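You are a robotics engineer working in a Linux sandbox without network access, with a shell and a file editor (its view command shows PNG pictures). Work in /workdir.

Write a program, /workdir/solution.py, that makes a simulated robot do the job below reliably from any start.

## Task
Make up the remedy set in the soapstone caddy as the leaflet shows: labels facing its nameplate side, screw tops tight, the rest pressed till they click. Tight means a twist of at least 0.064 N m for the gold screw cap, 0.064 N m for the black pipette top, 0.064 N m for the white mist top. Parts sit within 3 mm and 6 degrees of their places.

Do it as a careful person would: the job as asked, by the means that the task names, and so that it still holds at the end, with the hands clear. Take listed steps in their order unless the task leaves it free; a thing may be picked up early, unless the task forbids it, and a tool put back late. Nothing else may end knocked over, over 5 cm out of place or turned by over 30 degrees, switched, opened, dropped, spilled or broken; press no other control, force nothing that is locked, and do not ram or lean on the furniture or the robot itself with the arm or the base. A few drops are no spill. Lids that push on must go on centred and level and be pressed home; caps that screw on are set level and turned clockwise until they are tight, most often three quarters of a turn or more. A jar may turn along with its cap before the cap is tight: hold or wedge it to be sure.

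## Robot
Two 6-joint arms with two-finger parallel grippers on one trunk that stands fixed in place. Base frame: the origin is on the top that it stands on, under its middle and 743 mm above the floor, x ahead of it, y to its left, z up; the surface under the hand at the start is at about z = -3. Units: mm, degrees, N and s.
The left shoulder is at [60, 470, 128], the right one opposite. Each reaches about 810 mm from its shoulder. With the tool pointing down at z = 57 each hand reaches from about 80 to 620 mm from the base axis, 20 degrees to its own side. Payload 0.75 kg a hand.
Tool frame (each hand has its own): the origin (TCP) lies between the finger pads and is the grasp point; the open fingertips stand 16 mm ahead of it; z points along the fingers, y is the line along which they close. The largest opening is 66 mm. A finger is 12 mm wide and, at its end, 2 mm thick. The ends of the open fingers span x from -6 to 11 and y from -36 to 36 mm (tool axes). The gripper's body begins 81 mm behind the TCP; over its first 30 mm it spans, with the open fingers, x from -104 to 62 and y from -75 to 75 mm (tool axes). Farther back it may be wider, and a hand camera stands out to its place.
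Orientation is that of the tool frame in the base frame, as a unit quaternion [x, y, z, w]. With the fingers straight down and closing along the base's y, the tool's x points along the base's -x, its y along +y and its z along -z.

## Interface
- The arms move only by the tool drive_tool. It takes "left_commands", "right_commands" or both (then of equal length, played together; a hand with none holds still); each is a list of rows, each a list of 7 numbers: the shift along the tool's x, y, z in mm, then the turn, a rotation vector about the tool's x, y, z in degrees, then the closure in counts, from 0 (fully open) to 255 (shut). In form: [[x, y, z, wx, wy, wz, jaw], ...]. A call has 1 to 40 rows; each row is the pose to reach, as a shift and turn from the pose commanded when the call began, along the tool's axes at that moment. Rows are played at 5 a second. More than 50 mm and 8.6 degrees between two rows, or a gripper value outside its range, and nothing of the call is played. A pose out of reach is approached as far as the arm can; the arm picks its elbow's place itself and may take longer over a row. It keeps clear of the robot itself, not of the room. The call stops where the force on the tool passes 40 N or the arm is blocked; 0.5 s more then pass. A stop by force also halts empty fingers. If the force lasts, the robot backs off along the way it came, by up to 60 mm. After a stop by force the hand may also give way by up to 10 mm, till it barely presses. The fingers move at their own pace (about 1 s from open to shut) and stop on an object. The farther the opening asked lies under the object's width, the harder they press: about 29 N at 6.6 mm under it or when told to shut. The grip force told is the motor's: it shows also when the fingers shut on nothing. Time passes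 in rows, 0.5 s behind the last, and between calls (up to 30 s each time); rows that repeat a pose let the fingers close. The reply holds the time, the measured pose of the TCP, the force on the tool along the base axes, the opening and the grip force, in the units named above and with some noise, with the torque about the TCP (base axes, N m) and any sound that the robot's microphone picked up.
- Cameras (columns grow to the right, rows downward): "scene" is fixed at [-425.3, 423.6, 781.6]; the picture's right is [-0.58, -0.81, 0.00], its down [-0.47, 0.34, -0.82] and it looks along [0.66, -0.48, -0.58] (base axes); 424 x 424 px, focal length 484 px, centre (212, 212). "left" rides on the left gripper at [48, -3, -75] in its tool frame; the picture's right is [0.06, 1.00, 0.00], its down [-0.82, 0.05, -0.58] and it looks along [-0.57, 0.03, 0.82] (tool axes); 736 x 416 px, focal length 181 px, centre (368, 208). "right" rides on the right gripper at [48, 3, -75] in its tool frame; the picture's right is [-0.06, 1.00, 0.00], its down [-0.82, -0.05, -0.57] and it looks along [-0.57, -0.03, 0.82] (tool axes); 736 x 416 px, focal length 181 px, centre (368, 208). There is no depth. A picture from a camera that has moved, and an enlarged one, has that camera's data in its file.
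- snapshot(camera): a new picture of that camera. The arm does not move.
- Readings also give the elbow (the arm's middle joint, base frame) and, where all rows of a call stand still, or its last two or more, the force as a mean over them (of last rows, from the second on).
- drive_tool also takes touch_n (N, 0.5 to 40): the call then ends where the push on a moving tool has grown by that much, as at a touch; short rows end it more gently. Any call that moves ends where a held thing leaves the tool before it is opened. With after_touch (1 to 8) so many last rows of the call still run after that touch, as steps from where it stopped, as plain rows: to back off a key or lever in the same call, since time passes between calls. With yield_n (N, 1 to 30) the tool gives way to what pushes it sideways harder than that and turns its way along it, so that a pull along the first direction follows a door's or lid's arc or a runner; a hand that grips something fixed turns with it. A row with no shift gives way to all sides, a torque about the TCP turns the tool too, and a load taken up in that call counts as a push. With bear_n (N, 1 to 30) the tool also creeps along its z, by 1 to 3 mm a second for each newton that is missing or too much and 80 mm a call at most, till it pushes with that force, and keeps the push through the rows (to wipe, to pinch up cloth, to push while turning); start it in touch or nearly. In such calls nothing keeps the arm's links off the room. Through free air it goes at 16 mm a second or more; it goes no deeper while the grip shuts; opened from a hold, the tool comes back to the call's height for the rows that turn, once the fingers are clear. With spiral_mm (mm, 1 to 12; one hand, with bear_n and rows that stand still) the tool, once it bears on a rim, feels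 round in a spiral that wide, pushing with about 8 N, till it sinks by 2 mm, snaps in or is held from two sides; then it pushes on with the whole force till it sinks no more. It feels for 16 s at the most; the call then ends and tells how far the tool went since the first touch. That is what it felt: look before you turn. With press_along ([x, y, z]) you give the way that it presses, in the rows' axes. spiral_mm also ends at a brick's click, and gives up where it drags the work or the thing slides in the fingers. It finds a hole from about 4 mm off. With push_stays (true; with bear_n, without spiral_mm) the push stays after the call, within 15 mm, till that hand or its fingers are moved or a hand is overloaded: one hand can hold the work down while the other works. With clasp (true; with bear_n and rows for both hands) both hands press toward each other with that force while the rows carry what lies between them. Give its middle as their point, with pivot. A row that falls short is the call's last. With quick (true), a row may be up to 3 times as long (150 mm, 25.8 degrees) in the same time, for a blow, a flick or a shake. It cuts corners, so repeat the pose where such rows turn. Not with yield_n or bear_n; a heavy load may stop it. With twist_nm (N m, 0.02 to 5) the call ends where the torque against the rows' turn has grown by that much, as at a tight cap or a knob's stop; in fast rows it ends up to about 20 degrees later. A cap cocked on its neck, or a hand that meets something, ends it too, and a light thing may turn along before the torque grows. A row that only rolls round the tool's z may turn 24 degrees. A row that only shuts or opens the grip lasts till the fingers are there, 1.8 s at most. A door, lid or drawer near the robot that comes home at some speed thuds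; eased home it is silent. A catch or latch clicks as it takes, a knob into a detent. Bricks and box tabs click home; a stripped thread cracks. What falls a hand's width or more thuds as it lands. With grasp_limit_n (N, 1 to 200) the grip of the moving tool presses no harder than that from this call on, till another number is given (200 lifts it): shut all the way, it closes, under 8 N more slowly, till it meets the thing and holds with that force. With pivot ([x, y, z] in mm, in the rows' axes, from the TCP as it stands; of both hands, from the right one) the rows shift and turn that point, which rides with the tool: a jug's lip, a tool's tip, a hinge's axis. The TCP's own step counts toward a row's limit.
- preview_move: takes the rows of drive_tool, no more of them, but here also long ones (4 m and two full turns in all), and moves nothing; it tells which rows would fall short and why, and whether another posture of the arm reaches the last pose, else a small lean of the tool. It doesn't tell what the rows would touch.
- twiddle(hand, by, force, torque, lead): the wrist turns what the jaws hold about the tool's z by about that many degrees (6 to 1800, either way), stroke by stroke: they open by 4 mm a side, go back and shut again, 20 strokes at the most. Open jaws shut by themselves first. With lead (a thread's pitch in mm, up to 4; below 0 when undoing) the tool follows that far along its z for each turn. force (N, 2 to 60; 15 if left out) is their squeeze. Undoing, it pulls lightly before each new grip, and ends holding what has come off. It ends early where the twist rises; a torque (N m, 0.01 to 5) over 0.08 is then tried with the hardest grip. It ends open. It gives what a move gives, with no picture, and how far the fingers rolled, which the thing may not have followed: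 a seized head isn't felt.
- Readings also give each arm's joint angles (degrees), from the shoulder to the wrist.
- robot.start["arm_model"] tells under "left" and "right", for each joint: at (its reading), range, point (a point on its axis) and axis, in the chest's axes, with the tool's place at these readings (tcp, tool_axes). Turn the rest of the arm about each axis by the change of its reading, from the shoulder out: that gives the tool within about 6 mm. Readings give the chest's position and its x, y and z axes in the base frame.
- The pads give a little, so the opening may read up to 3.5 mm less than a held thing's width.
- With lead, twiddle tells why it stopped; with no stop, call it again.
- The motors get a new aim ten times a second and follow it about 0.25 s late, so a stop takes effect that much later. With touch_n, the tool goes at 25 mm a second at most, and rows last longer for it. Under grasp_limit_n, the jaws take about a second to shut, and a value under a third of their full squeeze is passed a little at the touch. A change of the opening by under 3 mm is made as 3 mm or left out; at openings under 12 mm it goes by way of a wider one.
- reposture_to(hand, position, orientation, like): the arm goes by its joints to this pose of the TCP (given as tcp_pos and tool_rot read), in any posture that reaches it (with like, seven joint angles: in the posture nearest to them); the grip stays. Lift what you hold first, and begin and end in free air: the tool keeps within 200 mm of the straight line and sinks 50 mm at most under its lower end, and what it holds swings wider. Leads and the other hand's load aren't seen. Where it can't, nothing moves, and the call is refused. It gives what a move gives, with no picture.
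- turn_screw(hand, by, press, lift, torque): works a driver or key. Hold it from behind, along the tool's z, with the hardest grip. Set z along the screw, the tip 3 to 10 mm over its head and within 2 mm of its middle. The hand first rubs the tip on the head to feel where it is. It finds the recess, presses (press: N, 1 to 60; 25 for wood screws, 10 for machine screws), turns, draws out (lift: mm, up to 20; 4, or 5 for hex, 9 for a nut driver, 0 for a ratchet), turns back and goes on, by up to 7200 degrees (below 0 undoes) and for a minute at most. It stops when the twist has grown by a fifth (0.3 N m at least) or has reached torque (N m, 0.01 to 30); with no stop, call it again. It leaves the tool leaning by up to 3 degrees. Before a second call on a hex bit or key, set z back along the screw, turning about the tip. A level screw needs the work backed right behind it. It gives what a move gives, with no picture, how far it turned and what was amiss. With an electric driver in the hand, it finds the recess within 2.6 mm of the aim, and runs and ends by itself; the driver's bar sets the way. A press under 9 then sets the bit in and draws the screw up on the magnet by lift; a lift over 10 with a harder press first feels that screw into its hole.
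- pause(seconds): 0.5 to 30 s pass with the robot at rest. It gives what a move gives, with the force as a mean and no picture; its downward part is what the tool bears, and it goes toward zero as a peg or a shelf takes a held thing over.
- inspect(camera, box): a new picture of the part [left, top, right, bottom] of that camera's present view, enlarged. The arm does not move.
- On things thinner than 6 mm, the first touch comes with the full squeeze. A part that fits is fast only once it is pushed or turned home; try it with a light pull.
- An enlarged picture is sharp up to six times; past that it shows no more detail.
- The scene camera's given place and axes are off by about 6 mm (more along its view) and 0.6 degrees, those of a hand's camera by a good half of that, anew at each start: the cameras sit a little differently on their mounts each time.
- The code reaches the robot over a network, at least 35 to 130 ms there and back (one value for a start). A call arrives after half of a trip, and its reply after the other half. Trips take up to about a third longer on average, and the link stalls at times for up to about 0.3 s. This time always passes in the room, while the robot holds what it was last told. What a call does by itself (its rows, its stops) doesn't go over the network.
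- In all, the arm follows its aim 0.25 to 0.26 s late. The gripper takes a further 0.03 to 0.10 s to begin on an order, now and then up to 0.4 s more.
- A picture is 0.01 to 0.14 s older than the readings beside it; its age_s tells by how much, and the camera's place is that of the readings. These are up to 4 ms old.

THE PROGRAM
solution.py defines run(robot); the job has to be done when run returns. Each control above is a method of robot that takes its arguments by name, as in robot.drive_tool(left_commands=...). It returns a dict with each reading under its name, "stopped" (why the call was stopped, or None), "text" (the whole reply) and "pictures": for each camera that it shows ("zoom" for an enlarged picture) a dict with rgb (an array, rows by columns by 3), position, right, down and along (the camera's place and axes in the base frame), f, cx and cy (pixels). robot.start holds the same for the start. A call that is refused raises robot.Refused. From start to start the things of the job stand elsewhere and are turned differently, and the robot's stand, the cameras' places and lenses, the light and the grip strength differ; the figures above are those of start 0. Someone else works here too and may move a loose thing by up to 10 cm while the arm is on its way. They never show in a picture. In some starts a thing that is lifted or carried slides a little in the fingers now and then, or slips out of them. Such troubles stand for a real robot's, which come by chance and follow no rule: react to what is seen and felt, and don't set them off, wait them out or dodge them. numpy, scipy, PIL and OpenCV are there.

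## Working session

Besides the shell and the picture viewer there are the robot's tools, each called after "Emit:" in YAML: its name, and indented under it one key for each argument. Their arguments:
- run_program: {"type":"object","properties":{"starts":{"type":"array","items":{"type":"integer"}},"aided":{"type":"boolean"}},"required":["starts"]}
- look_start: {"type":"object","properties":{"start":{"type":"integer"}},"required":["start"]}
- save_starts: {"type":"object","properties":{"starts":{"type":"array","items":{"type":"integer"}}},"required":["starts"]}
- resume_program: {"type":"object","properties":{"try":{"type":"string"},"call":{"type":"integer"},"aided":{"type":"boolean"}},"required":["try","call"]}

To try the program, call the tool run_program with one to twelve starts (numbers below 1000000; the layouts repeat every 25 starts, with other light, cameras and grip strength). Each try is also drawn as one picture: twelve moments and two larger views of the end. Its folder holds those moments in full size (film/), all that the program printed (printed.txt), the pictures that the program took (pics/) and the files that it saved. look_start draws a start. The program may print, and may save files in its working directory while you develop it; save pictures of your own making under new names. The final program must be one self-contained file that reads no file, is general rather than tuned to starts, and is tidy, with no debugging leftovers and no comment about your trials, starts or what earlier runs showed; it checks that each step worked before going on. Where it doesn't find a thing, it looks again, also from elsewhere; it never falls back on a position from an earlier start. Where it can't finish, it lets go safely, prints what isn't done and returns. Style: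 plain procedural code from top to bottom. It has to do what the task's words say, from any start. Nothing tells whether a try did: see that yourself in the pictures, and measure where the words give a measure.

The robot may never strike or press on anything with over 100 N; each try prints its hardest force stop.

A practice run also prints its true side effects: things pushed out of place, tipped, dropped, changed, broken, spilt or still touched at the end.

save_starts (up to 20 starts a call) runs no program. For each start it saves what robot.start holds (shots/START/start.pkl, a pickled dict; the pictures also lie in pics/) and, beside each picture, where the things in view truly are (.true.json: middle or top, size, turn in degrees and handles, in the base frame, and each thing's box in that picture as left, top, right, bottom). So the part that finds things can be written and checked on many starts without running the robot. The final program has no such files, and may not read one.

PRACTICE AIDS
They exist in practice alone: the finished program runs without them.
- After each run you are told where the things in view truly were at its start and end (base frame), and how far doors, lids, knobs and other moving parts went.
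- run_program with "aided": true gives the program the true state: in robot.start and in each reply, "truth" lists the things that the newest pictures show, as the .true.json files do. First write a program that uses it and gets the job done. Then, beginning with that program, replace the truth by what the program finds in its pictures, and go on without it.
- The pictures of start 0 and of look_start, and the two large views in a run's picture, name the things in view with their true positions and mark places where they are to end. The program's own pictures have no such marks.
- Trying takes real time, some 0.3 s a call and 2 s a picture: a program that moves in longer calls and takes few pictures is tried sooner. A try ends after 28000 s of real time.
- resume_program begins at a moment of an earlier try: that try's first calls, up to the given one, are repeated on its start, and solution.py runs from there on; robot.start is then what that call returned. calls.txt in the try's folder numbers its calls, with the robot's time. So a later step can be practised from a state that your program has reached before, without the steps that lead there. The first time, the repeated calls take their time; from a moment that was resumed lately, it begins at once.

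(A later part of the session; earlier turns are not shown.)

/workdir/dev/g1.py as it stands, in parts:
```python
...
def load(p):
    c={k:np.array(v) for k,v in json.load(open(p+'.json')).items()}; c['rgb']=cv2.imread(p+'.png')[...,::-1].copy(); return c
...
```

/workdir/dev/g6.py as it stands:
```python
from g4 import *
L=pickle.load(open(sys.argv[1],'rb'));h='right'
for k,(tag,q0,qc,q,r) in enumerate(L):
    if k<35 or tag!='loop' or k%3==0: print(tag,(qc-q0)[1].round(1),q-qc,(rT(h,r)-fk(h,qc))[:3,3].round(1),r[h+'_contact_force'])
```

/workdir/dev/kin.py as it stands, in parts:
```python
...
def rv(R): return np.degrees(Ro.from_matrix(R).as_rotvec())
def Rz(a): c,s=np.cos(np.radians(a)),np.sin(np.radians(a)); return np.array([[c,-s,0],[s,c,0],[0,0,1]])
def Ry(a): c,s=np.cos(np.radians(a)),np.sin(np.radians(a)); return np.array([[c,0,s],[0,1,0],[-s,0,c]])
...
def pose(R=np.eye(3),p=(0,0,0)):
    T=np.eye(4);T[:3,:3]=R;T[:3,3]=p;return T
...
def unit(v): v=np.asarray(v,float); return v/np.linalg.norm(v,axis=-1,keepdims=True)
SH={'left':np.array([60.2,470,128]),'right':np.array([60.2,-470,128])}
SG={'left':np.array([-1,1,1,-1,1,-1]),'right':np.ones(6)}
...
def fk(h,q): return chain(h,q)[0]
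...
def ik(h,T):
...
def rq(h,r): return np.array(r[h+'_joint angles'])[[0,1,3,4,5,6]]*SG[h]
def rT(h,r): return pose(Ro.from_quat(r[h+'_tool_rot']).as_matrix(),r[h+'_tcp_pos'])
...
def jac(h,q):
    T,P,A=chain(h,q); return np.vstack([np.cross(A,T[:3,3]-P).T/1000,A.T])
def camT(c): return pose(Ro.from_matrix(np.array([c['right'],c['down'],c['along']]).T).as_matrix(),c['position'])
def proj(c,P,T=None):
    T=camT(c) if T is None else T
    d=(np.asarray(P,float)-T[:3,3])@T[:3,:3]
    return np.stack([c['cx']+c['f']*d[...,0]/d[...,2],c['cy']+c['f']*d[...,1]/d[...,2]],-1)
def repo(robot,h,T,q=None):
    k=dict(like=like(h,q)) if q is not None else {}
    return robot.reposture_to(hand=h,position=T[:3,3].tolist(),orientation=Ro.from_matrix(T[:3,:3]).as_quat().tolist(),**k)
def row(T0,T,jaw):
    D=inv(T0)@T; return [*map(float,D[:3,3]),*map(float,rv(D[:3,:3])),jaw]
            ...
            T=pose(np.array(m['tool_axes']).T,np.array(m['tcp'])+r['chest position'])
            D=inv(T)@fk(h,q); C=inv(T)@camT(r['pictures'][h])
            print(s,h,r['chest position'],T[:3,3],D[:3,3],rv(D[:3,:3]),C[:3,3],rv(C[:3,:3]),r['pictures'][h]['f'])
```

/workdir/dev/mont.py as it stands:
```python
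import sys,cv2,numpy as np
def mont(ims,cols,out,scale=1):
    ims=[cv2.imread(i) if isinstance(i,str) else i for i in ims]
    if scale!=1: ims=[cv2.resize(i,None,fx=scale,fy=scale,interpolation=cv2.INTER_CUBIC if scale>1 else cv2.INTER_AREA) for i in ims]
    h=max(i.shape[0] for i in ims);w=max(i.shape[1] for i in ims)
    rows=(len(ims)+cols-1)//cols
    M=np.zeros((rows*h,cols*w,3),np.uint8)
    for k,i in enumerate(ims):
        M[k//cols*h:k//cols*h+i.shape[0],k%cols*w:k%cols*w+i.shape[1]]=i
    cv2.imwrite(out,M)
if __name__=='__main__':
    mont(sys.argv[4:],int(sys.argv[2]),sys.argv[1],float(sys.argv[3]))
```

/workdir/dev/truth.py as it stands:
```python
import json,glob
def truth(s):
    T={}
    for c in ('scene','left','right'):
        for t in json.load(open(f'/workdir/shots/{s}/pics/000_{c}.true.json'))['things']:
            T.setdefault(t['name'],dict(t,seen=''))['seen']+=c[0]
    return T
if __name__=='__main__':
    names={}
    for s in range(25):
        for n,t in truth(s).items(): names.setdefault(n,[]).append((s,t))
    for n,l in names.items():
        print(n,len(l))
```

Emit:
run_program:
  starts: [9]
  aided: true

```text
start 9: the program ran to its end; ended at 126 s after 108 calls; force stops 0; side effects: none; picture: runs/008_start9/film.png
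truly, at the start (base frame, mm): soapstone caddy middle [310.0, -79.0, 15.0], turned -110.0 degrees; blue square bottle middle [347.0, 294.0, 40.0], turned -83.0 degrees; green square bottle middle [316.0, 155.0, 40.0], turned 157.0 degrees; red square bottle middle [183.0, 268.0, 13.0], turned 114.0 degrees; open balm tin middle [277.0, 215.0, 18.0], turned -83.0 degrees; roller ball insert middle [306.0, -518.0, 6.0], turned -13.0 degrees; gold screw cap middle [358.0, -537.0, 11.0], turned -81.0 degrees; black pipette top middle [301.0, -295.0, 31.0], turned 102.0 degrees; white mist top middle [394.0, -341.0, 57.0], turned -89.0 degrees; red dust cap middle [232.0, -440.0, 11.0], turned 95.0 degrees; orange tin lid middle [314.0, -277.0, 12.0], turned -89.0 degrees; yellow t-shirt middle [294.0, 480.0, 33.0], its own corners (two of the hem, then the upper outer ends) [[233.0, 473.0, 0.0], [290.0, 482.0, 0.0], [333.0, 389.0, -1.0], [246.0, 547.0, -1.0]], the middle of its top edge [378.0, 470.0, 0.0], 19% lying open; cap holder middle [352.0, -342.0, 29.0], turned -89.0 degrees; purple cloth middle [529.0, 354.0, 16.0], its own corners [[556.0, 395.0, 1.0], [604.0, 275.0, -1.0], [516.0, 377.0, 39.0], [482.0, 451.0, -1.0]], 27% lying open; bottle board middle [317.0, 220.0, 2.0], turned -83.0 degrees; leaflet middle [601.0, -55.0, 131.0], turned -78.0 degrees
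truly, at the end (base frame, mm): soapstone caddy middle [310.0, -79.0, 15.0], turned -110.0 degrees; blue square bottle middle [347.0, 294.0, 40.0], turned -83.0 degrees; green square bottle middle [316.0, 155.0, 40.0], turned 157.0 degrees; red square bottle middle [183.0, 268.0, 13.0], turned 114.0 degrees; open balm tin middle [277.0, 215.0, 18.0], turned -83.0 degrees; roller ball insert middle [306.0, -518.0, 6.0], turned -13.0 degrees; gold screw cap middle [358.0, -537.0, 11.0], turned -81.0 degrees; black pipette top middle [301.0, -295.0, 31.0], turned 102.0 degrees; white mist top middle [394.0, -341.0, 57.0], turned -89.0 degrees; red dust cap middle [232.0, -440.0, 11.0], turned 95.0 degrees; orange tin lid middle [314.0, -277.0, 12.0], turned -89.0 degrees; cap holder middle [352.0, -342.0, 29.0], turned -89.0 degrees; yellow t-shirt middle [294.0, 480.0, 33.0], its own corners (two of the hem, then the upper outer ends) [[233.0, 473.0, 0.0], [290.0, 482.0, 0.0], [333.0, 389.0, -1.0], [246.0, 547.0, -1.0]], the middle of its top edge [378.0, 470.0, 0.0], 19% lying open; purple cloth middle [529.0, 354.0, 16.0], its own corners [[556.0, 395.0, 1.0], [604.0, 275.0, -1.0], [516.0, 377.0, 39.0], [482.0, 451.0, -1.0]], 27% lying open; bottle board middle [317.0, 220.0, 2.0], turned -83.0 degrees
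```

```bash
cd /workdir/dev; python3 g6.py ../runs/008_start9/log.pkl
```

```text
start 0.0 [-0.17  0.24  1.06  0.08  0.03 -0.06] [-0.8 -4.2 -7.7] [-9.2, -18.2, -2.8]
wait 0.0 [-0.17  0.24  1.06  0.08  0.03 -0.06] [-0.8 -4.2 -7.7] [-9.2, -19.0, -4.1]
loop -0.5 [-0.12  0.83  0.64 -0.17 -0.18 -0.06] [  0.7  -2.4 -10.8] [2.9, 3.7, 3.0]
loop -1.0 [-0.15  1.23  0.49 -0.26 -0.28 -0.14] [  1.6  -1.8 -13.6] [-1.3, -3.1, -2.0]
loop -1.5 [-0.25  1.68  0.47 -0.15 -0.45 -0.31] [  2.4  -1.3 -17.5] [10.1, 16.1, 3.5]
loop -2.0 [-0.35  2.2   0.14  0.11 -0.44 -0.48] [  2.9  -0.2 -20.4] [9.6, 18.0, 2.3]
loop -2.5 [-0.08  2.71 -0.06 -0.17 -0.44 -0.26] [  2.    1.2 -23.8] [10.8, 20.5, 0.9]
loop -3.0 [-0.14  2.71 -0.07 -0.1  -0.34  0.19] [  2.2   0.9 -23.7] [11.2, 22.0, 1.6]
loop -2.5 [ 0.07  2.17  0.27  0.15 -0.09  0.34] [ -1.3   0.1 -20.6] [3.2, 9.2, -1.9]
loop -2.0 [ 0.06  1.64  0.67  0.33 -0.05 -0.2 ] [ -2.5  -1.2 -18. ] [2.4, 5.1, 0.6]
loop -1.5 [0.16 1.14 0.92 0.01 0.1  0.09] [ -3.   -2.6 -14.9] [-6.4, -11.4, -3.8]
loop -1.0 [0.14 0.63 1.03 0.21 0.15 0.12] [ -3.7  -3.  -10.9] [-9.1, -15.1, -4.2]
loop -0.5 [0.18 0.2  1.18 0.04 0.02 0.12] [-3.6 -3.2 -7.9] [-8.5, -16.3, -4.2]
loop 0.0 [0.19 0.07 1.31 0.19 0.01 0.18] [-4.4 -3.3 -7.4] [-10.5, -18.2, -3.5]
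loop 0.5 [0.16 0.09 1.28 0.17 0.06 0.22] [-4.2 -3.5 -7.4] [-9.4, -17.8, -4.1]
loop 1.0 [0.25 0.36 0.89 0.17 0.23 0.37] [-4.5 -2.4 -7.9] [-9.6, -18.4, -4.2]
loop 1.5 [0.17 0.26 1.03 0.15 0.23 0.36] [-4.1 -3.2 -7.7] [-11.4, -18.2, -3.0]
loop 2.0 [0.06 0.29 0.9  0.19 0.28 0.31] [-3.2 -3.3 -7.3] [-10.4, -16.8, -2.7]
loop 2.5 [ 0.11  0.46  0.69  0.18  0.35 -0.02] [-3.4 -2.7 -7.8] [-11.0, -19.1, -3.4]
loop 3.0 [ 0.04  0.38  0.8   0.32  0.31 -0.04] [-3.3 -3.1 -7.6] [-11.3, -18.5, -3.1]
loop 2.5 [-0.11  0.93  0.42 -0.29  0.01 -0.21] [  0.8  -2.7 -10.8] [-0.2, -0.5, 1.5]
loop 2.0 [-0.13  1.49  0.01 -0.28  0.09 -0.3 ] [  1.5  -1.7 -13.7] [1.5, 0.6, 0.2]
loop 1.5 [-0.29  1.85  0.18 -0.01 -0.46 -0.09] [  2.6  -0.9 -17.9] [7.3, 12.3, 1.7]
loop 1.0 [-0.15  2.41 -0.02 -0.27 -0.36 -0.11] [  2.4  -0.5 -21.9] [10.1, 17.9, 1.4]
loop 0.5 [-0.1   2.74  0.07 -0.26 -0.57 -0.01] [  2.1   0.1 -25.3] [11.3, 21.3, -0.1]
loop 0.0 [-0.1   2.85 -0.02 -0.1  -0.16 -0.1 ] [  1.2  -0.5 -25.7] [8.4, 14.7, -2.3]
away -0.1 [-0.12  2.73 -0.31 -0.13  0.5  -0.25] [  0.8  -1.7 -23.2] [10.2, 20.3, 2.4]
back 0.0 [ 0.16  2.54  0.45  0.02 -0.54  0.27] [ -1.5   0.4 -25.4] [5.2, 11.1, -3.2]
dither 0.0 [-0.03  1.68  0.41  0.12 -0.09  0.08] [ -0.8  -1.2 -17.3] [4.5, 8.6, 0.7]
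away 0.8 [-0.28  0.84  0.38  0.32 -0.71 -0.25] [ 1.6  0.1 -9.6] [3.6, 4.5, 1.4]
back 0.0 [ 0.19  1.65  0.77 -0.13  0.1   0.31] [ -2.7  -2.5 -18.8] [-1.4, -1.7, -2.4]
dither 0.0 [-0.06  1.8  -0.11  0.12  0.56  0.05] [ -0.7  -1.6 -15.7] [-7.0, -12.1, -7.0]
away -0.5 [-0.26  2.15  0.61  0.29 -0.53  0.03] [  0.9  -1.1 -22.3] [3.8, 7.6, -2.8]
back 0.0 [ 0.15  1.72  0.02 -0.23  0.2   0.39] [ -0.9  -0.6 -15.7] [6.5, 12.9, 3.3]
dither 0.0 [-0.04  1.47  0.23  0.18 -0.06  0.06] [ -0.6  -0.6 -14.5] [-0.1, 0.6, -0.7]
start 0.0 [ 0.05  1.85 -0.03  0.12  0.12  0.12] [ -0.8   0.2 -11.5] [10.4, 11.2, 1.8]
wait 0.0 [ 0.05  1.85 -0.03  0.12  0.12  0.12] [ -0.8   0.2 -11.5] [8.6, 11.8, 1.8]
loop -1.5 [-0.08  2.02 -0.17 -0.28 -0.25 -0.15] [  2.2   0.4 -11.7] [9.9, 9.2, -0.5]
loop -3.0 [-0.24  1.87 -0.21 -0.16 -0.27 -0.26] [  3.    0.4 -10.3] [9.1, 10.8, 0.1]
loop -1.5 [0.14 0.34 0.61 0.06 0.46 0.2 ] [-3.9 -2.9 -5.1] [-8.0, -6.9, -3.7]
loop 0.0 [0.02 0.13 0.65 0.33 0.42 0.03] [-4.1 -2.8 -4. ] [-8.6, -9.1, -1.5]
loop 1.5 [0.1  0.18 0.57 0.21 0.48 0.31] [-4.1 -2.6 -3.9] [-8.9, -8.6, -2.0]
loop 3.0 [0.08 0.34 0.55 0.07 0.35 0.18] [-3.4 -2.6 -4.9] [-7.8, -6.0, -0.7]
loop 1.5 [-0.17  1.87 -0.2  -0.23 -0.34 -0.26] [  2.7   0.2 -11. ] [8.6, 9.0, -0.5]
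loop 0.0 [-0.08  1.99 -0.18 -0.17 -0.42 -0.13] [  2.3   1.  -11.7] [10.1, 10.1, -0.9]
away -0.1 [-0.28  1.9  -0.27  0.06  0.38 -0.5 ] [  1.1  -1.1 -10.7] [10.7, 10.3, 0.1]
back 0.0 [ 0.02  1.66  0.48  0.28 -0.37 -0.07] [ -1.7  -0.3 -12.8] [3.0, 5.0, -3.9]
dither 0.0 [ 0.01  0.95  0.39 -0.    0.04 -0.1 ] [-1.5 -1.6 -7.9] [-0.5, 0.0, -1.9]
away 0.8 [-0.35  0.24  0.07  0.26 -0.2  -0.38] [ 1.1 -0.6 -1.9] [-3.4, -4.7, -0.2]
back 0.0 [ 0.1   1.    0.47 -0.07  0.15  0.01] [-2.3 -2.  -8.6] [-1.6, -0.8, 0.0]
dither 0.0 [0.01 0.98 0.37 0.09 0.1  0.09] [-1.8 -1.5 -8. ] [3.6, 3.3, 1.6]
away -0.5 [-0.19  1.55  0.74  0.58 -0.33 -0.35] [ -2.4  -1.5 -13.2] [-2.1, -2.6, -7.1]
back 0.0 [ 0.19  1.01  0.26 -0.24  0.21  0.27] [-1.7 -1.3 -7.6] [3.9, 5.6, 1.9]
dither 0.0 [ 0.01  0.96  0.4   0.09  0.09 -0.02] [-1.9 -1.6 -8. ] [0.1, 0.7, 0.2]
start 0.0 [-0.06  1.14 -0.12  0.12 -0.11 -0.21] [ 1.   0.2 -3.4] [10.6, 0.7, 2.2]
wait 0.0 [-0.06  1.14 -0.12  0.12 -0.11 -0.21] [ 1.   0.2 -3.4] [11.4, 1.2, 2.3]
loop -0.5 [-0.06  1.19 -0.1  -0.13 -0.34 -0.15] [ 1.7 -0.6 -3.6] [11.6, -0.7, 1.2]
loop -2.0 [-0.16  1.12 -0.2  -0.14  0.01 -0.04] [ 1.  -1.  -2.8] [9.9, -0.8, 1.4]
loop -2.5 [ 0.1   0.7  -0.01  0.21  0.18  0.12] [-0.6  1.  -2.2] [3.1, 1.7, 2.2]
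loop -1.0 [ 0.07 -0.29  0.94  0.11  0.17  0.13] [-5.4  0.6 -3.7] [-9.5, 1.7, -2.9]
loop 0.5 [-0.03 -0.43  1.12  0.37  0.16  0.1 ] [-6.3  1.1 -4. ] [-10.2, 0.7, -3.0]
loop 2.0 [0.03 0.04 0.88 0.26 0.19 0.13] [-5.2  1.  -4.5] [-9.4, 1.5, -3.5]
loop 2.5 [-0.16  0.42  0.46  0.02 -0.09 -0.42] [-2.1 -0.5 -3.8] [-2.3, -1.1, -2.5]
loop 1.0 [-0.31  1.28 -0.17  0.01 -0.33 -0.39] [ 2.  -1.1 -3.8] [11.3, -1.3, 1.7]
away -0.1 [-0.39  1.03 -0.04 -0.09  0.15 -0.56] [-0.4 -1.7 -3.4] [10.2, -0.4, 3.9]
back 0.0 [-0.14  0.95  0.6   0.12 -0.64  0.16] [-0.9 -0.1 -6.3] [4.5, 0.5, -4.4]
dither 0.0 [-0.17  0.24  0.52 -0.   -0.07 -0.29] [-2.4 -0.6 -3.4] [0.3, -1.3, -1.5]
away 0.8 [-0.26 -0.13  0.13  0.11 -0.3  -0.27] [ 0.4 -0.5 -0.2] [-1.9, -1.5, 1.1]
back 0.0 [ 0.26  0.68  0.48 -0.36  0.22  0.25] [-3.2 -0.3 -4.7] [-1.7, 0.6, -2.1]
dither 0.0 [ 0.11  0.53  0.21 -0.12  0.06  0.26] [-1.3  0.  -2.9] [1.8, 1.3, -1.2]
away -0.5 [-0.13  0.93  0.69  0.31 -0.52  0.07] [-1.7  0.6 -6.6] [2.5, -0.1, -7.0]
back 0.0 [ 0.11  0.53  0.22 -0.48  0.4   0.37] [-2.5 -1.2 -2.9] [0.3, 0.5, -0.4]
dither 0.0 [ 0.11  0.49  0.38 -0.24 -0.07  0.08] [-1.7 -0.4 -3.6] [-1.1, -1.6, -4.9]
```

```bash
cd /workdir; cat >> dev/kin.py <<'E'
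def joints(h,r):
    q0=rq(h,r);q=q0.copy();T=rT(h,r);F=fk(h,q);J=jac(h,q);J[:3]*=1000*np.pi/180
    W=np.array([1/.08]*3+[1/.04]*3)
    e=np.r_[T[:3,3]-F[:3,3],rv(T[:3,:3]@F[:3,:3].T)]
    return q+np.linalg.lstsq(np.vstack([J*W[:,None],np.eye(6)/.035]),np.r_[e*W,np.zeros(6)],rcond=None)[0]
E
sed -i 's/60.2,470/60,470/; s/60.2,-470/60,-470/' dev/kin.py
cat > solution.py <<'E'
import sys,pickle; sys.path.insert(0,'/workdir/dev')
from kin import *
def run(robot):
    log=[];pics=[]
    D=Ry(180)
    for h,p in (('right',[250,-150,130]),('left',[200,150,130])):
        T=pose(D,p);q0=ik(h,T)[0];r=repo(robot,h,T,q0);cmd=T
        def go(qs,tag,jaw=0):
            nonlocal cmd
            r=robot.drive_tool(**{h+'_commands':[row(cmd,fk(h,q),jaw) for q in qs]});cmd=fk(h,qs[-1])
            log.append((h,tag,q0,qs[-1],joints(h,r),r));return r
        d=np.array([1,1,-1,1.5,1.5,1.5])
        go([q0-d*a for a in (1,2,3,2,1,0)],'pre')
        for a in np.arange(1,31)*.04: go([q0+a*d],'fine')
        T=pose(Ry(180+25),[p[0]+50,p[1],150]);q0=ik(h,T)[0];r=repo(robot,h,T,q0);cmd=T
        for jaw in (0,80,160,215,255):
            r=go([q0]*4,'jaw',jaw)
            pics.append((h,r,robot.snapshot(camera=h)['pictures'][h],robot.inspect(camera=h,box=[276,140,460,244])['pictures']['zoom']))
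        repo(robot,h,pose(D,[330,np.sign(p[1])*400,250]))
    pickle.dump((log,pics),open('log.pkl','wb'))
E
cat > dev/g6.py <<'E'
from g4 import *
import cv2
from mont import mont
im=np.full((600,1500,3),255,np.uint8)
for n,run in enumerate(sys.argv[1:]):
  L,P=pickle.load(open(run+'/log.pkl','rb'))
  for m,h in enumerate(SH):
    E=[e for e in L if e[0]==h and e[1] in('pre','fine')]
    q=np.array([e[4] for e in E]);qc=np.array([e[3] for e in E]);print(h,(q-qc).mean(0),(q-qc).std(0),(q-qc)[0])
    for j in range(6):
        pts=np.c_[j*250+np.arange(len(q))*7,590-abs(q[:,j]-q[0,j])*200-40*(2*n+m)].astype(np.int32)
        cv2.polylines(im,[pts],False,(200*m,0,200*(1-m)))
        for p in pts: cv2.circle(im,tuple(map(int,p)),2,(0,0,0))
cv2.imwrite('/workdir/v/a.png',im)
mont([p[k]['rgb'][...,::-1] for p in (P[0],P[2],P[4]) for k in (2,3)],2,'/workdir/v/b.png')
E
```

```text
(no output)
```

Emit:
run_program:
  starts: [1,7]
  aided: true

```text
start 1: the program ran to its end; ended at 79 s after 98 calls; force stops 0; side effects: none; picture: runs/009_start1/film.png
truly, at the start (base frame, mm): soapstone caddy middle [321.0, -105.0, 14.0], turned -92.0 degrees; blue square bottle middle [395.0, 239.0, 38.0], turned -92.0 degrees; green square bottle middle [515.0, 189.0, 30.0], turned -135.0 degrees; red square bottle middle [318.0, 239.0, 38.0], turned 161.0 degrees; open balm tin middle [313.0, 171.0, 17.0], turned -92.0 degrees; roller ball insert middle [340.0, -530.0, 4.0], turned -100.0 degrees; gold screw cap middle [545.0, -493.0, 9.0], turned -54.0 degrees; black pipette top middle [440.0, -217.0, 13.0], turned -158.0 degrees; white mist top middle [398.0, -374.0, 56.0], turned -90.0 degrees; red dust cap middle [361.0, -484.0, 18.0], turned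 -96.0 degrees; orange tin lid middle [300.0, -410.0, 11.0], turned -136.0 degrees; bottle board middle [353.0, 170.0, 1.0], turned -92.0 degrees; leaflet middle [617.0, -63.0, 129.0], turned -87.0 degrees; cap holder middle [356.0, -375.0, 28.0], turned -90.0 degrees; purple cloth middle [577.0, 312.0, 15.0], its own corners [[607.0, 352.0, -1.0], [647.0, 230.0, -3.0], [565.0, 336.0, 37.0], [535.0, 412.0, -3.0]], 27% lying open
truly, at the end (base frame, mm): soapstone caddy middle [321.0, -105.0, 14.0], turned -92.0 degrees; blue square bottle middle [395.0, 239.0, 38.0], turned -92.0 degrees; green square bottle middle [515.0, 189.0, 30.0], turned -135.0 degrees; red square bottle middle [318.0, 239.0, 38.0], turned 161.0 degrees; open balm tin middle [313.0, 171.0, 17.0], turned -92.0 degrees; roller ball insert middle [340.0, -530.0, 4.0], turned -100.0 degrees; gold screw cap middle [545.0, -493.0, 9.0], turned -54.0 degrees; black pipette top middle [440.0, -217.0, 13.0], turned -158.0 degrees; white mist top middle [398.0, -374.0, 56.0], turned -90.0 degrees; red dust cap middle [361.0, -484.0, 18.0], turned -96.0 degrees; orange tin lid middle [300.0, -410.0, 11.0], turned -136.0 degrees; yellow t-shirt middle [349.0, 451.0, 31.0], its own corners (two of the hem, then the upper outer ends) [[288.0, 448.0, -2.0], [345.0, 454.0, -2.0], [383.0, 358.0, -2.0], [305.0, 521.0, -2.0]], the middle of its top edge [432.0, 437.0, -2.0], 19% lying open; cap holder middle [356.0, -375.0, 28.0], turned -90.0 degrees; bottle board middle [353.0, 170.0, 1.0], turned -92.0 degrees; purple cloth middle [577.0, 312.0, 15.0], its own corners [[607.0, 352.0, -1.0], [647.0, 230.0, -3.0], [565.0, 336.0, 37.0], [535.0, 412.0, -3.0]], 27% lying open

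start 7: the program ran to its end; ended at 75 s after 98 calls; force stops 0; side effects: none; picture: runs/009_start7/film.png
truly, at the start (base frame, mm): soapstone caddy middle [312.0, -54.0, 12.0], turned -89.0 degrees; blue square bottle middle [347.0, 283.0, 36.0], turned -84.0 degrees; green square bottle middle [393.0, 35.0, 28.0], turned 46.0 degrees; red square bottle middle [428.0, -80.0, 28.0], turned -72.0 degrees; open balm tin middle [274.0, 206.0, 15.0], turned -84.0 degrees; roller ball insert middle [395.0, -205.0, 2.0], turned -14.0 degrees; gold screw cap middle [372.0, -417.0, 15.0], turned 56.0 degrees; black pipette top middle [209.0, -461.0, 12.0], turned -76.0 degrees; white mist top middle [396.0, -363.0, 54.0], turned -87.0 degrees; red dust cap middle [369.0, -226.0, 7.0], turned 3.0 degrees; orange tin lid middle [89.0, -164.0, 1.0], turned -171.0 degrees; leaflet middle [578.0, -31.0, 127.0], turned -81.0 degrees; bottle board middle [314.0, 210.0, -1.0], turned -84.0 degrees; cap holder middle [354.0, -365.0, 26.0], turned -87.0 degrees; purple cloth middle [527.0, 346.0, 12.0], its own corners [[555.0, 387.0, -3.0], [601.0, 267.0, -5.0], [514.0, 370.0, 35.0], [480.0, 444.0, -5.0]], 27% lying open
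truly, at the end (base frame, mm): soapstone caddy middle [312.0, -54.0, 12.0], turned -89.0 degrees; green square bottle middle [393.0, 35.0, 28.0], turned 46.0 degrees; red square bottle middle [428.0, -80.0, 28.0], turned -72.0 degrees; open balm tin middle [274.0, 206.0, 15.0], turned -84.0 degrees; roller ball insert middle [395.0, -205.0, 2.0], turned -14.0 degrees; gold screw cap middle [372.0, -417.0, 15.0], turned 56.0 degrees; black pipette top middle [209.0, -461.0, 12.0], turned -76.0 degrees; white mist top middle [396.0, -363.0, 54.0], turned -87.0 degrees; red dust cap middle [369.0, -226.0, 7.0], turned 3.0 degrees; orange tin lid middle [89.0, -164.0, 1.0], turned -171.0 degrees; yellow t-shirt middle [293.0, 474.0, 29.0], its own corners (two of the hem, then the upper outer ends) [[232.0, 469.0, -4.0], [289.0, 477.0, -4.0], [332.0, 383.0, -4.0], [246.0, 542.0, -4.0]], the middle of its top edge [377.0, 464.0, -4.0], 19% lying open; cap holder middle [354.0, -365.0, 26.0], turned -87.0 degrees; purple cloth middle [527.0, 346.0, 12.0], its own corners [[555.0, 387.0, -3.0], [601.0, 267.0, -5.0], [514.0, 370.0, 35.0], [480.0, 444.0, -5.0]], 27% lying open; bottle board middle [314.0, 210.0, -1.0], turned -84.0 degrees
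```

```bash
cd /workdir/dev; python3 g6.py ../runs/009_start*
```

```text
left [-0.09 -0.04  0.77 -0.22 -0.13 -0.03] [0.08 0.11 0.13 0.14 0.15 0.2 ] [-0.11 -0.33  1.14 -0.23 -0.21 -0.35]
right [-0.15  0.06  0.99 -0.04 -0.54 -0.27] [0.09 0.12 0.15 0.09 0.11 0.15] [-0.15  0.07  0.97 -0.21 -0.45 -0.2 ]
left [-0.09  0.    0.72 -0.25 -0.1  -0.09] [0.14 0.09 0.23 0.16 0.22 0.19] [-0.36 -0.2   1.3  -0.11 -0.63 -0.59]
right [-0.11  0.03  0.89 -0.06 -0.44 -0.18] [0.08 0.08 0.13 0.1  0.19 0.11] [-0.11  0.1   0.79  0.01 -0.44 -0.1 ]
```

View /workdir/v/a.png

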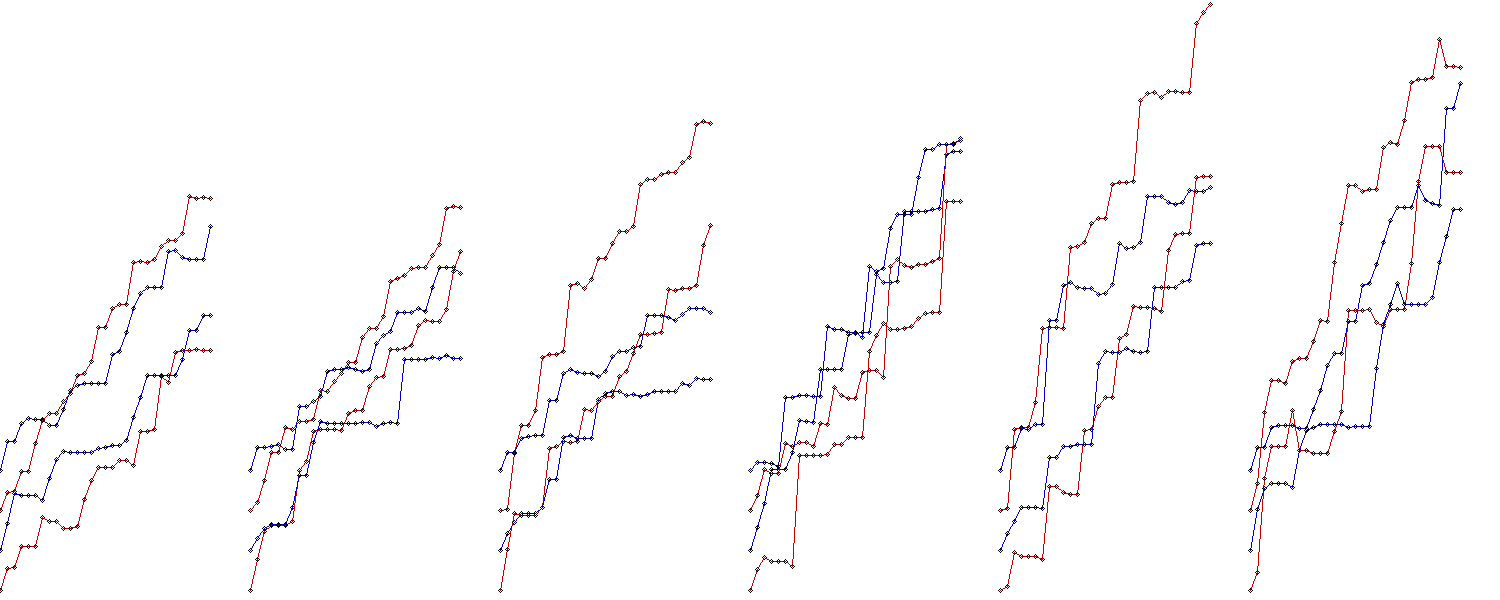

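View /workdir/v/b.png

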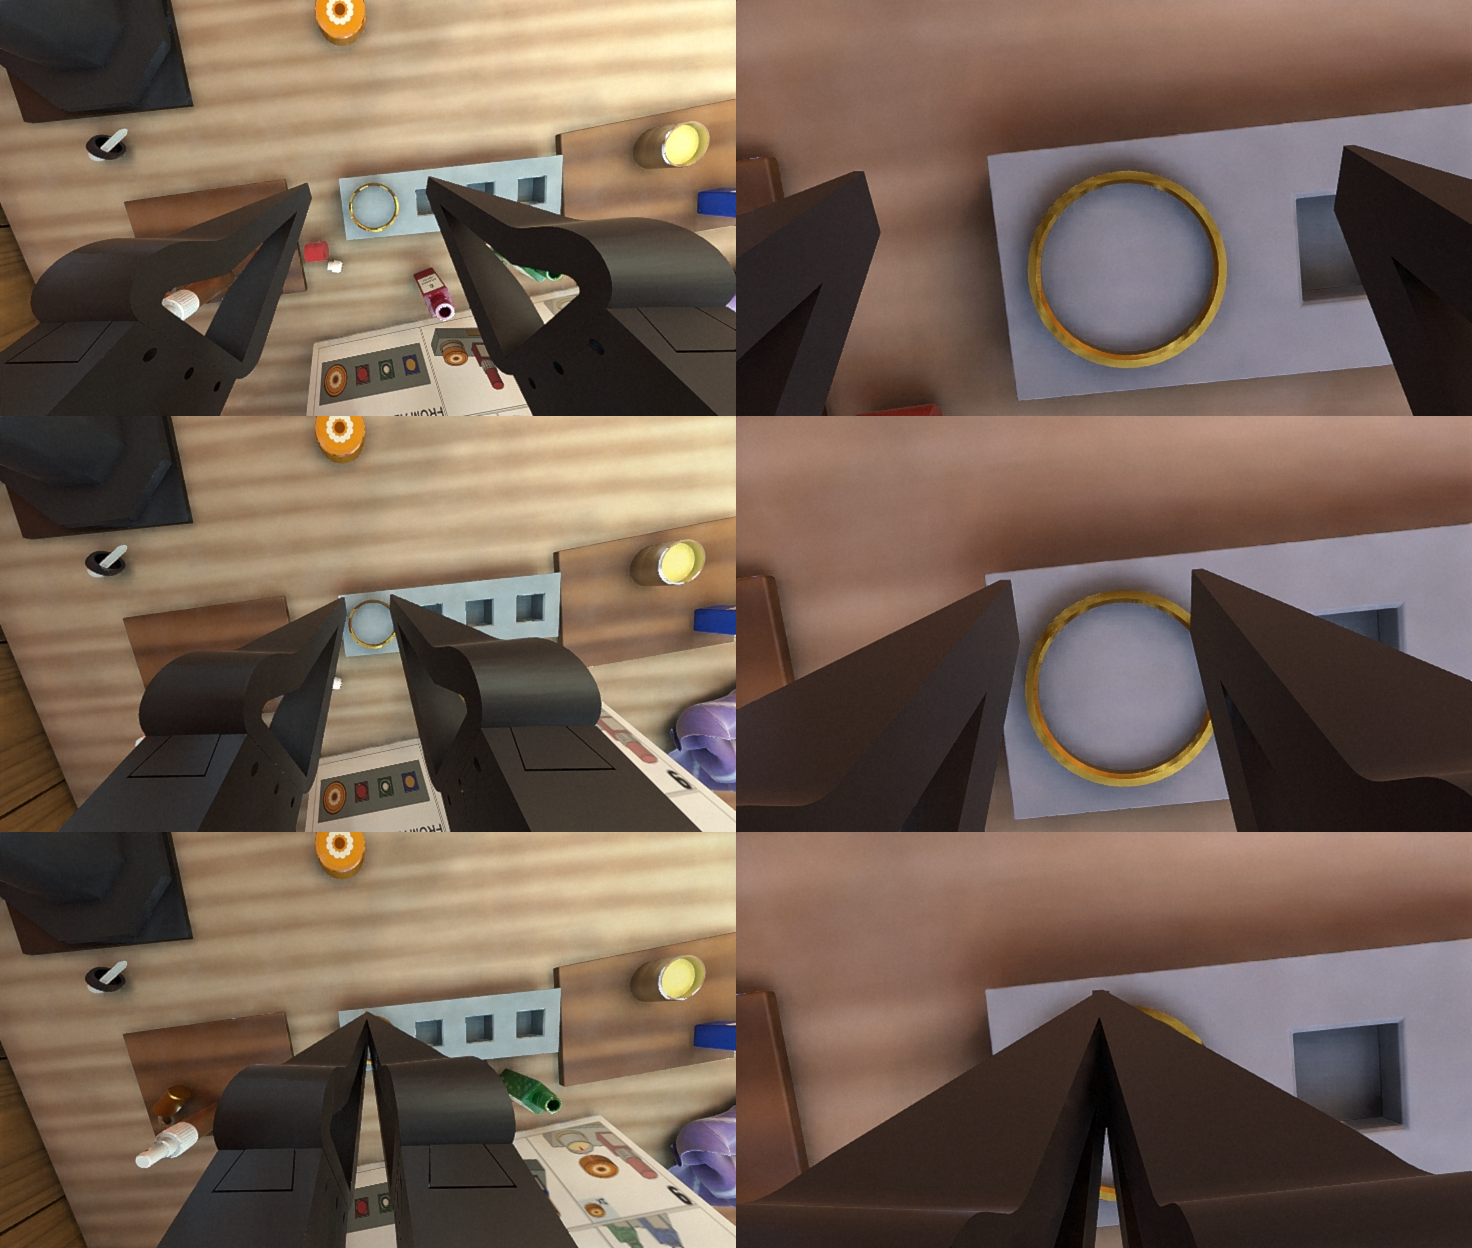

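```bash
cd /workdir
cat > solution.py <<'E'
import sys,pickle,cv2; sys.path.insert(0,'/workdir/dev')
from kin import *
SURVEY={'right':[(330,-110,190,0,0),(170,-170,190,0,10),(150,-290,180,-30,0),(260,-440,190,0,0),(400,-450,190,10,0),(480,-450,205,200,0),(400,-250,200,180,0),(320,-70,170,150,0),(310,-170,160,100,45),(260,-140,140,45,55),(260,-150,150,-10,40)],
'left':[(290,20,190,0,0),(170,150,190,20,10),(230,300,200,0,0),(370,300,200,-10,0),(480,300,215,180,0),(400,150,200,180,0),(340,30,180,-150,0),(320,30,150,-100,45),(260,20,140,-50,55),(260,30,150,-10,40)]}
def run(robot):
    log=[];TT={}
    def keep(h,kind,rr,r):
        for t in rr['truth']: TT[t['name']]=t
        c=dict(list(rr['pictures'].values())[0]);c['rgb']=cv2.imencode('.png',c['rgb'])[1]
        log.append(dict(h=h,kind=kind,c=c,r={k:v for k,v in r.items() if k not in('text','truth','pictures')}));return c
    for t in robot.start['truth']: TT[t['name']]=t
    D=Ry(180)
    home={'left':pose(D,[220,400,270]),'right':pose(D,[220,-420,270])}
    for h in home: r=repo(robot,h,home[h],ik(h,home[h])[0])
    def zoom(h,c,P,m,kind,r):
        u=proj(c,P);lo=u.min(0)-m;hi=u.max(0)+m;w=min(736,max(hi[0]-lo[0],(hi[1]-lo[1])*736/416,150));sz=np.array([w,w*416/736]);a=np.clip((lo+hi-sz)/2,0,[736,416]-sz)
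        if w<600: keep(h,kind,robot.inspect(camera=h,box=[int(x) for x in (*a,*(a+sz))]),r)
    for h in ('right','left'):
        for x,y,z,yaw,pitch in SURVEY[h]:
            T=pose(Rz(yaw)@Ry(180-pitch),[x,y,z])
            try: r=repo(robot,h,T,ik(h,T)[0])
            except Exception as e: print('fail',h,x,y,e); continue
            if r['stopped']: print(r['stopped'])
            c=keep(h,'wide',robot.snapshot(camera=h),r)
            t=TT['soapstone caddy']
            zoom(h,c,np.array([(a,b,10) for a in(-130,130) for b in(-38,38)])@Rz(t['yaw']).T+t['centre'],18,'caddy',r)
            for n,t in list(TT.items()):
                if 'size' in t and max(t['size'])<100:
                    P=np.array(t['centre']);u=proj(c,P);d=np.linalg.norm(P-c['position'])
                    if d<340 and 15<u[1] and (u[1]<165+min(40,.3*abs(abs(u[0]-368)-60)) or abs(u[0]-368)<45+.3*(u[1]-190)) and (P-c['position'])@c['along']>50: zoom(h,c,P[None],45,n,r)
        r=repo(robot,h,home[h],ik(h,home[h])[0])
    st=dict(robot.start)
    pickle.dump((st,TT,log),open('log.pkl','wb'))
E
df -h . | tail -1
```

```text
/dev/vda        252G  1.8G   80G   3% /
```

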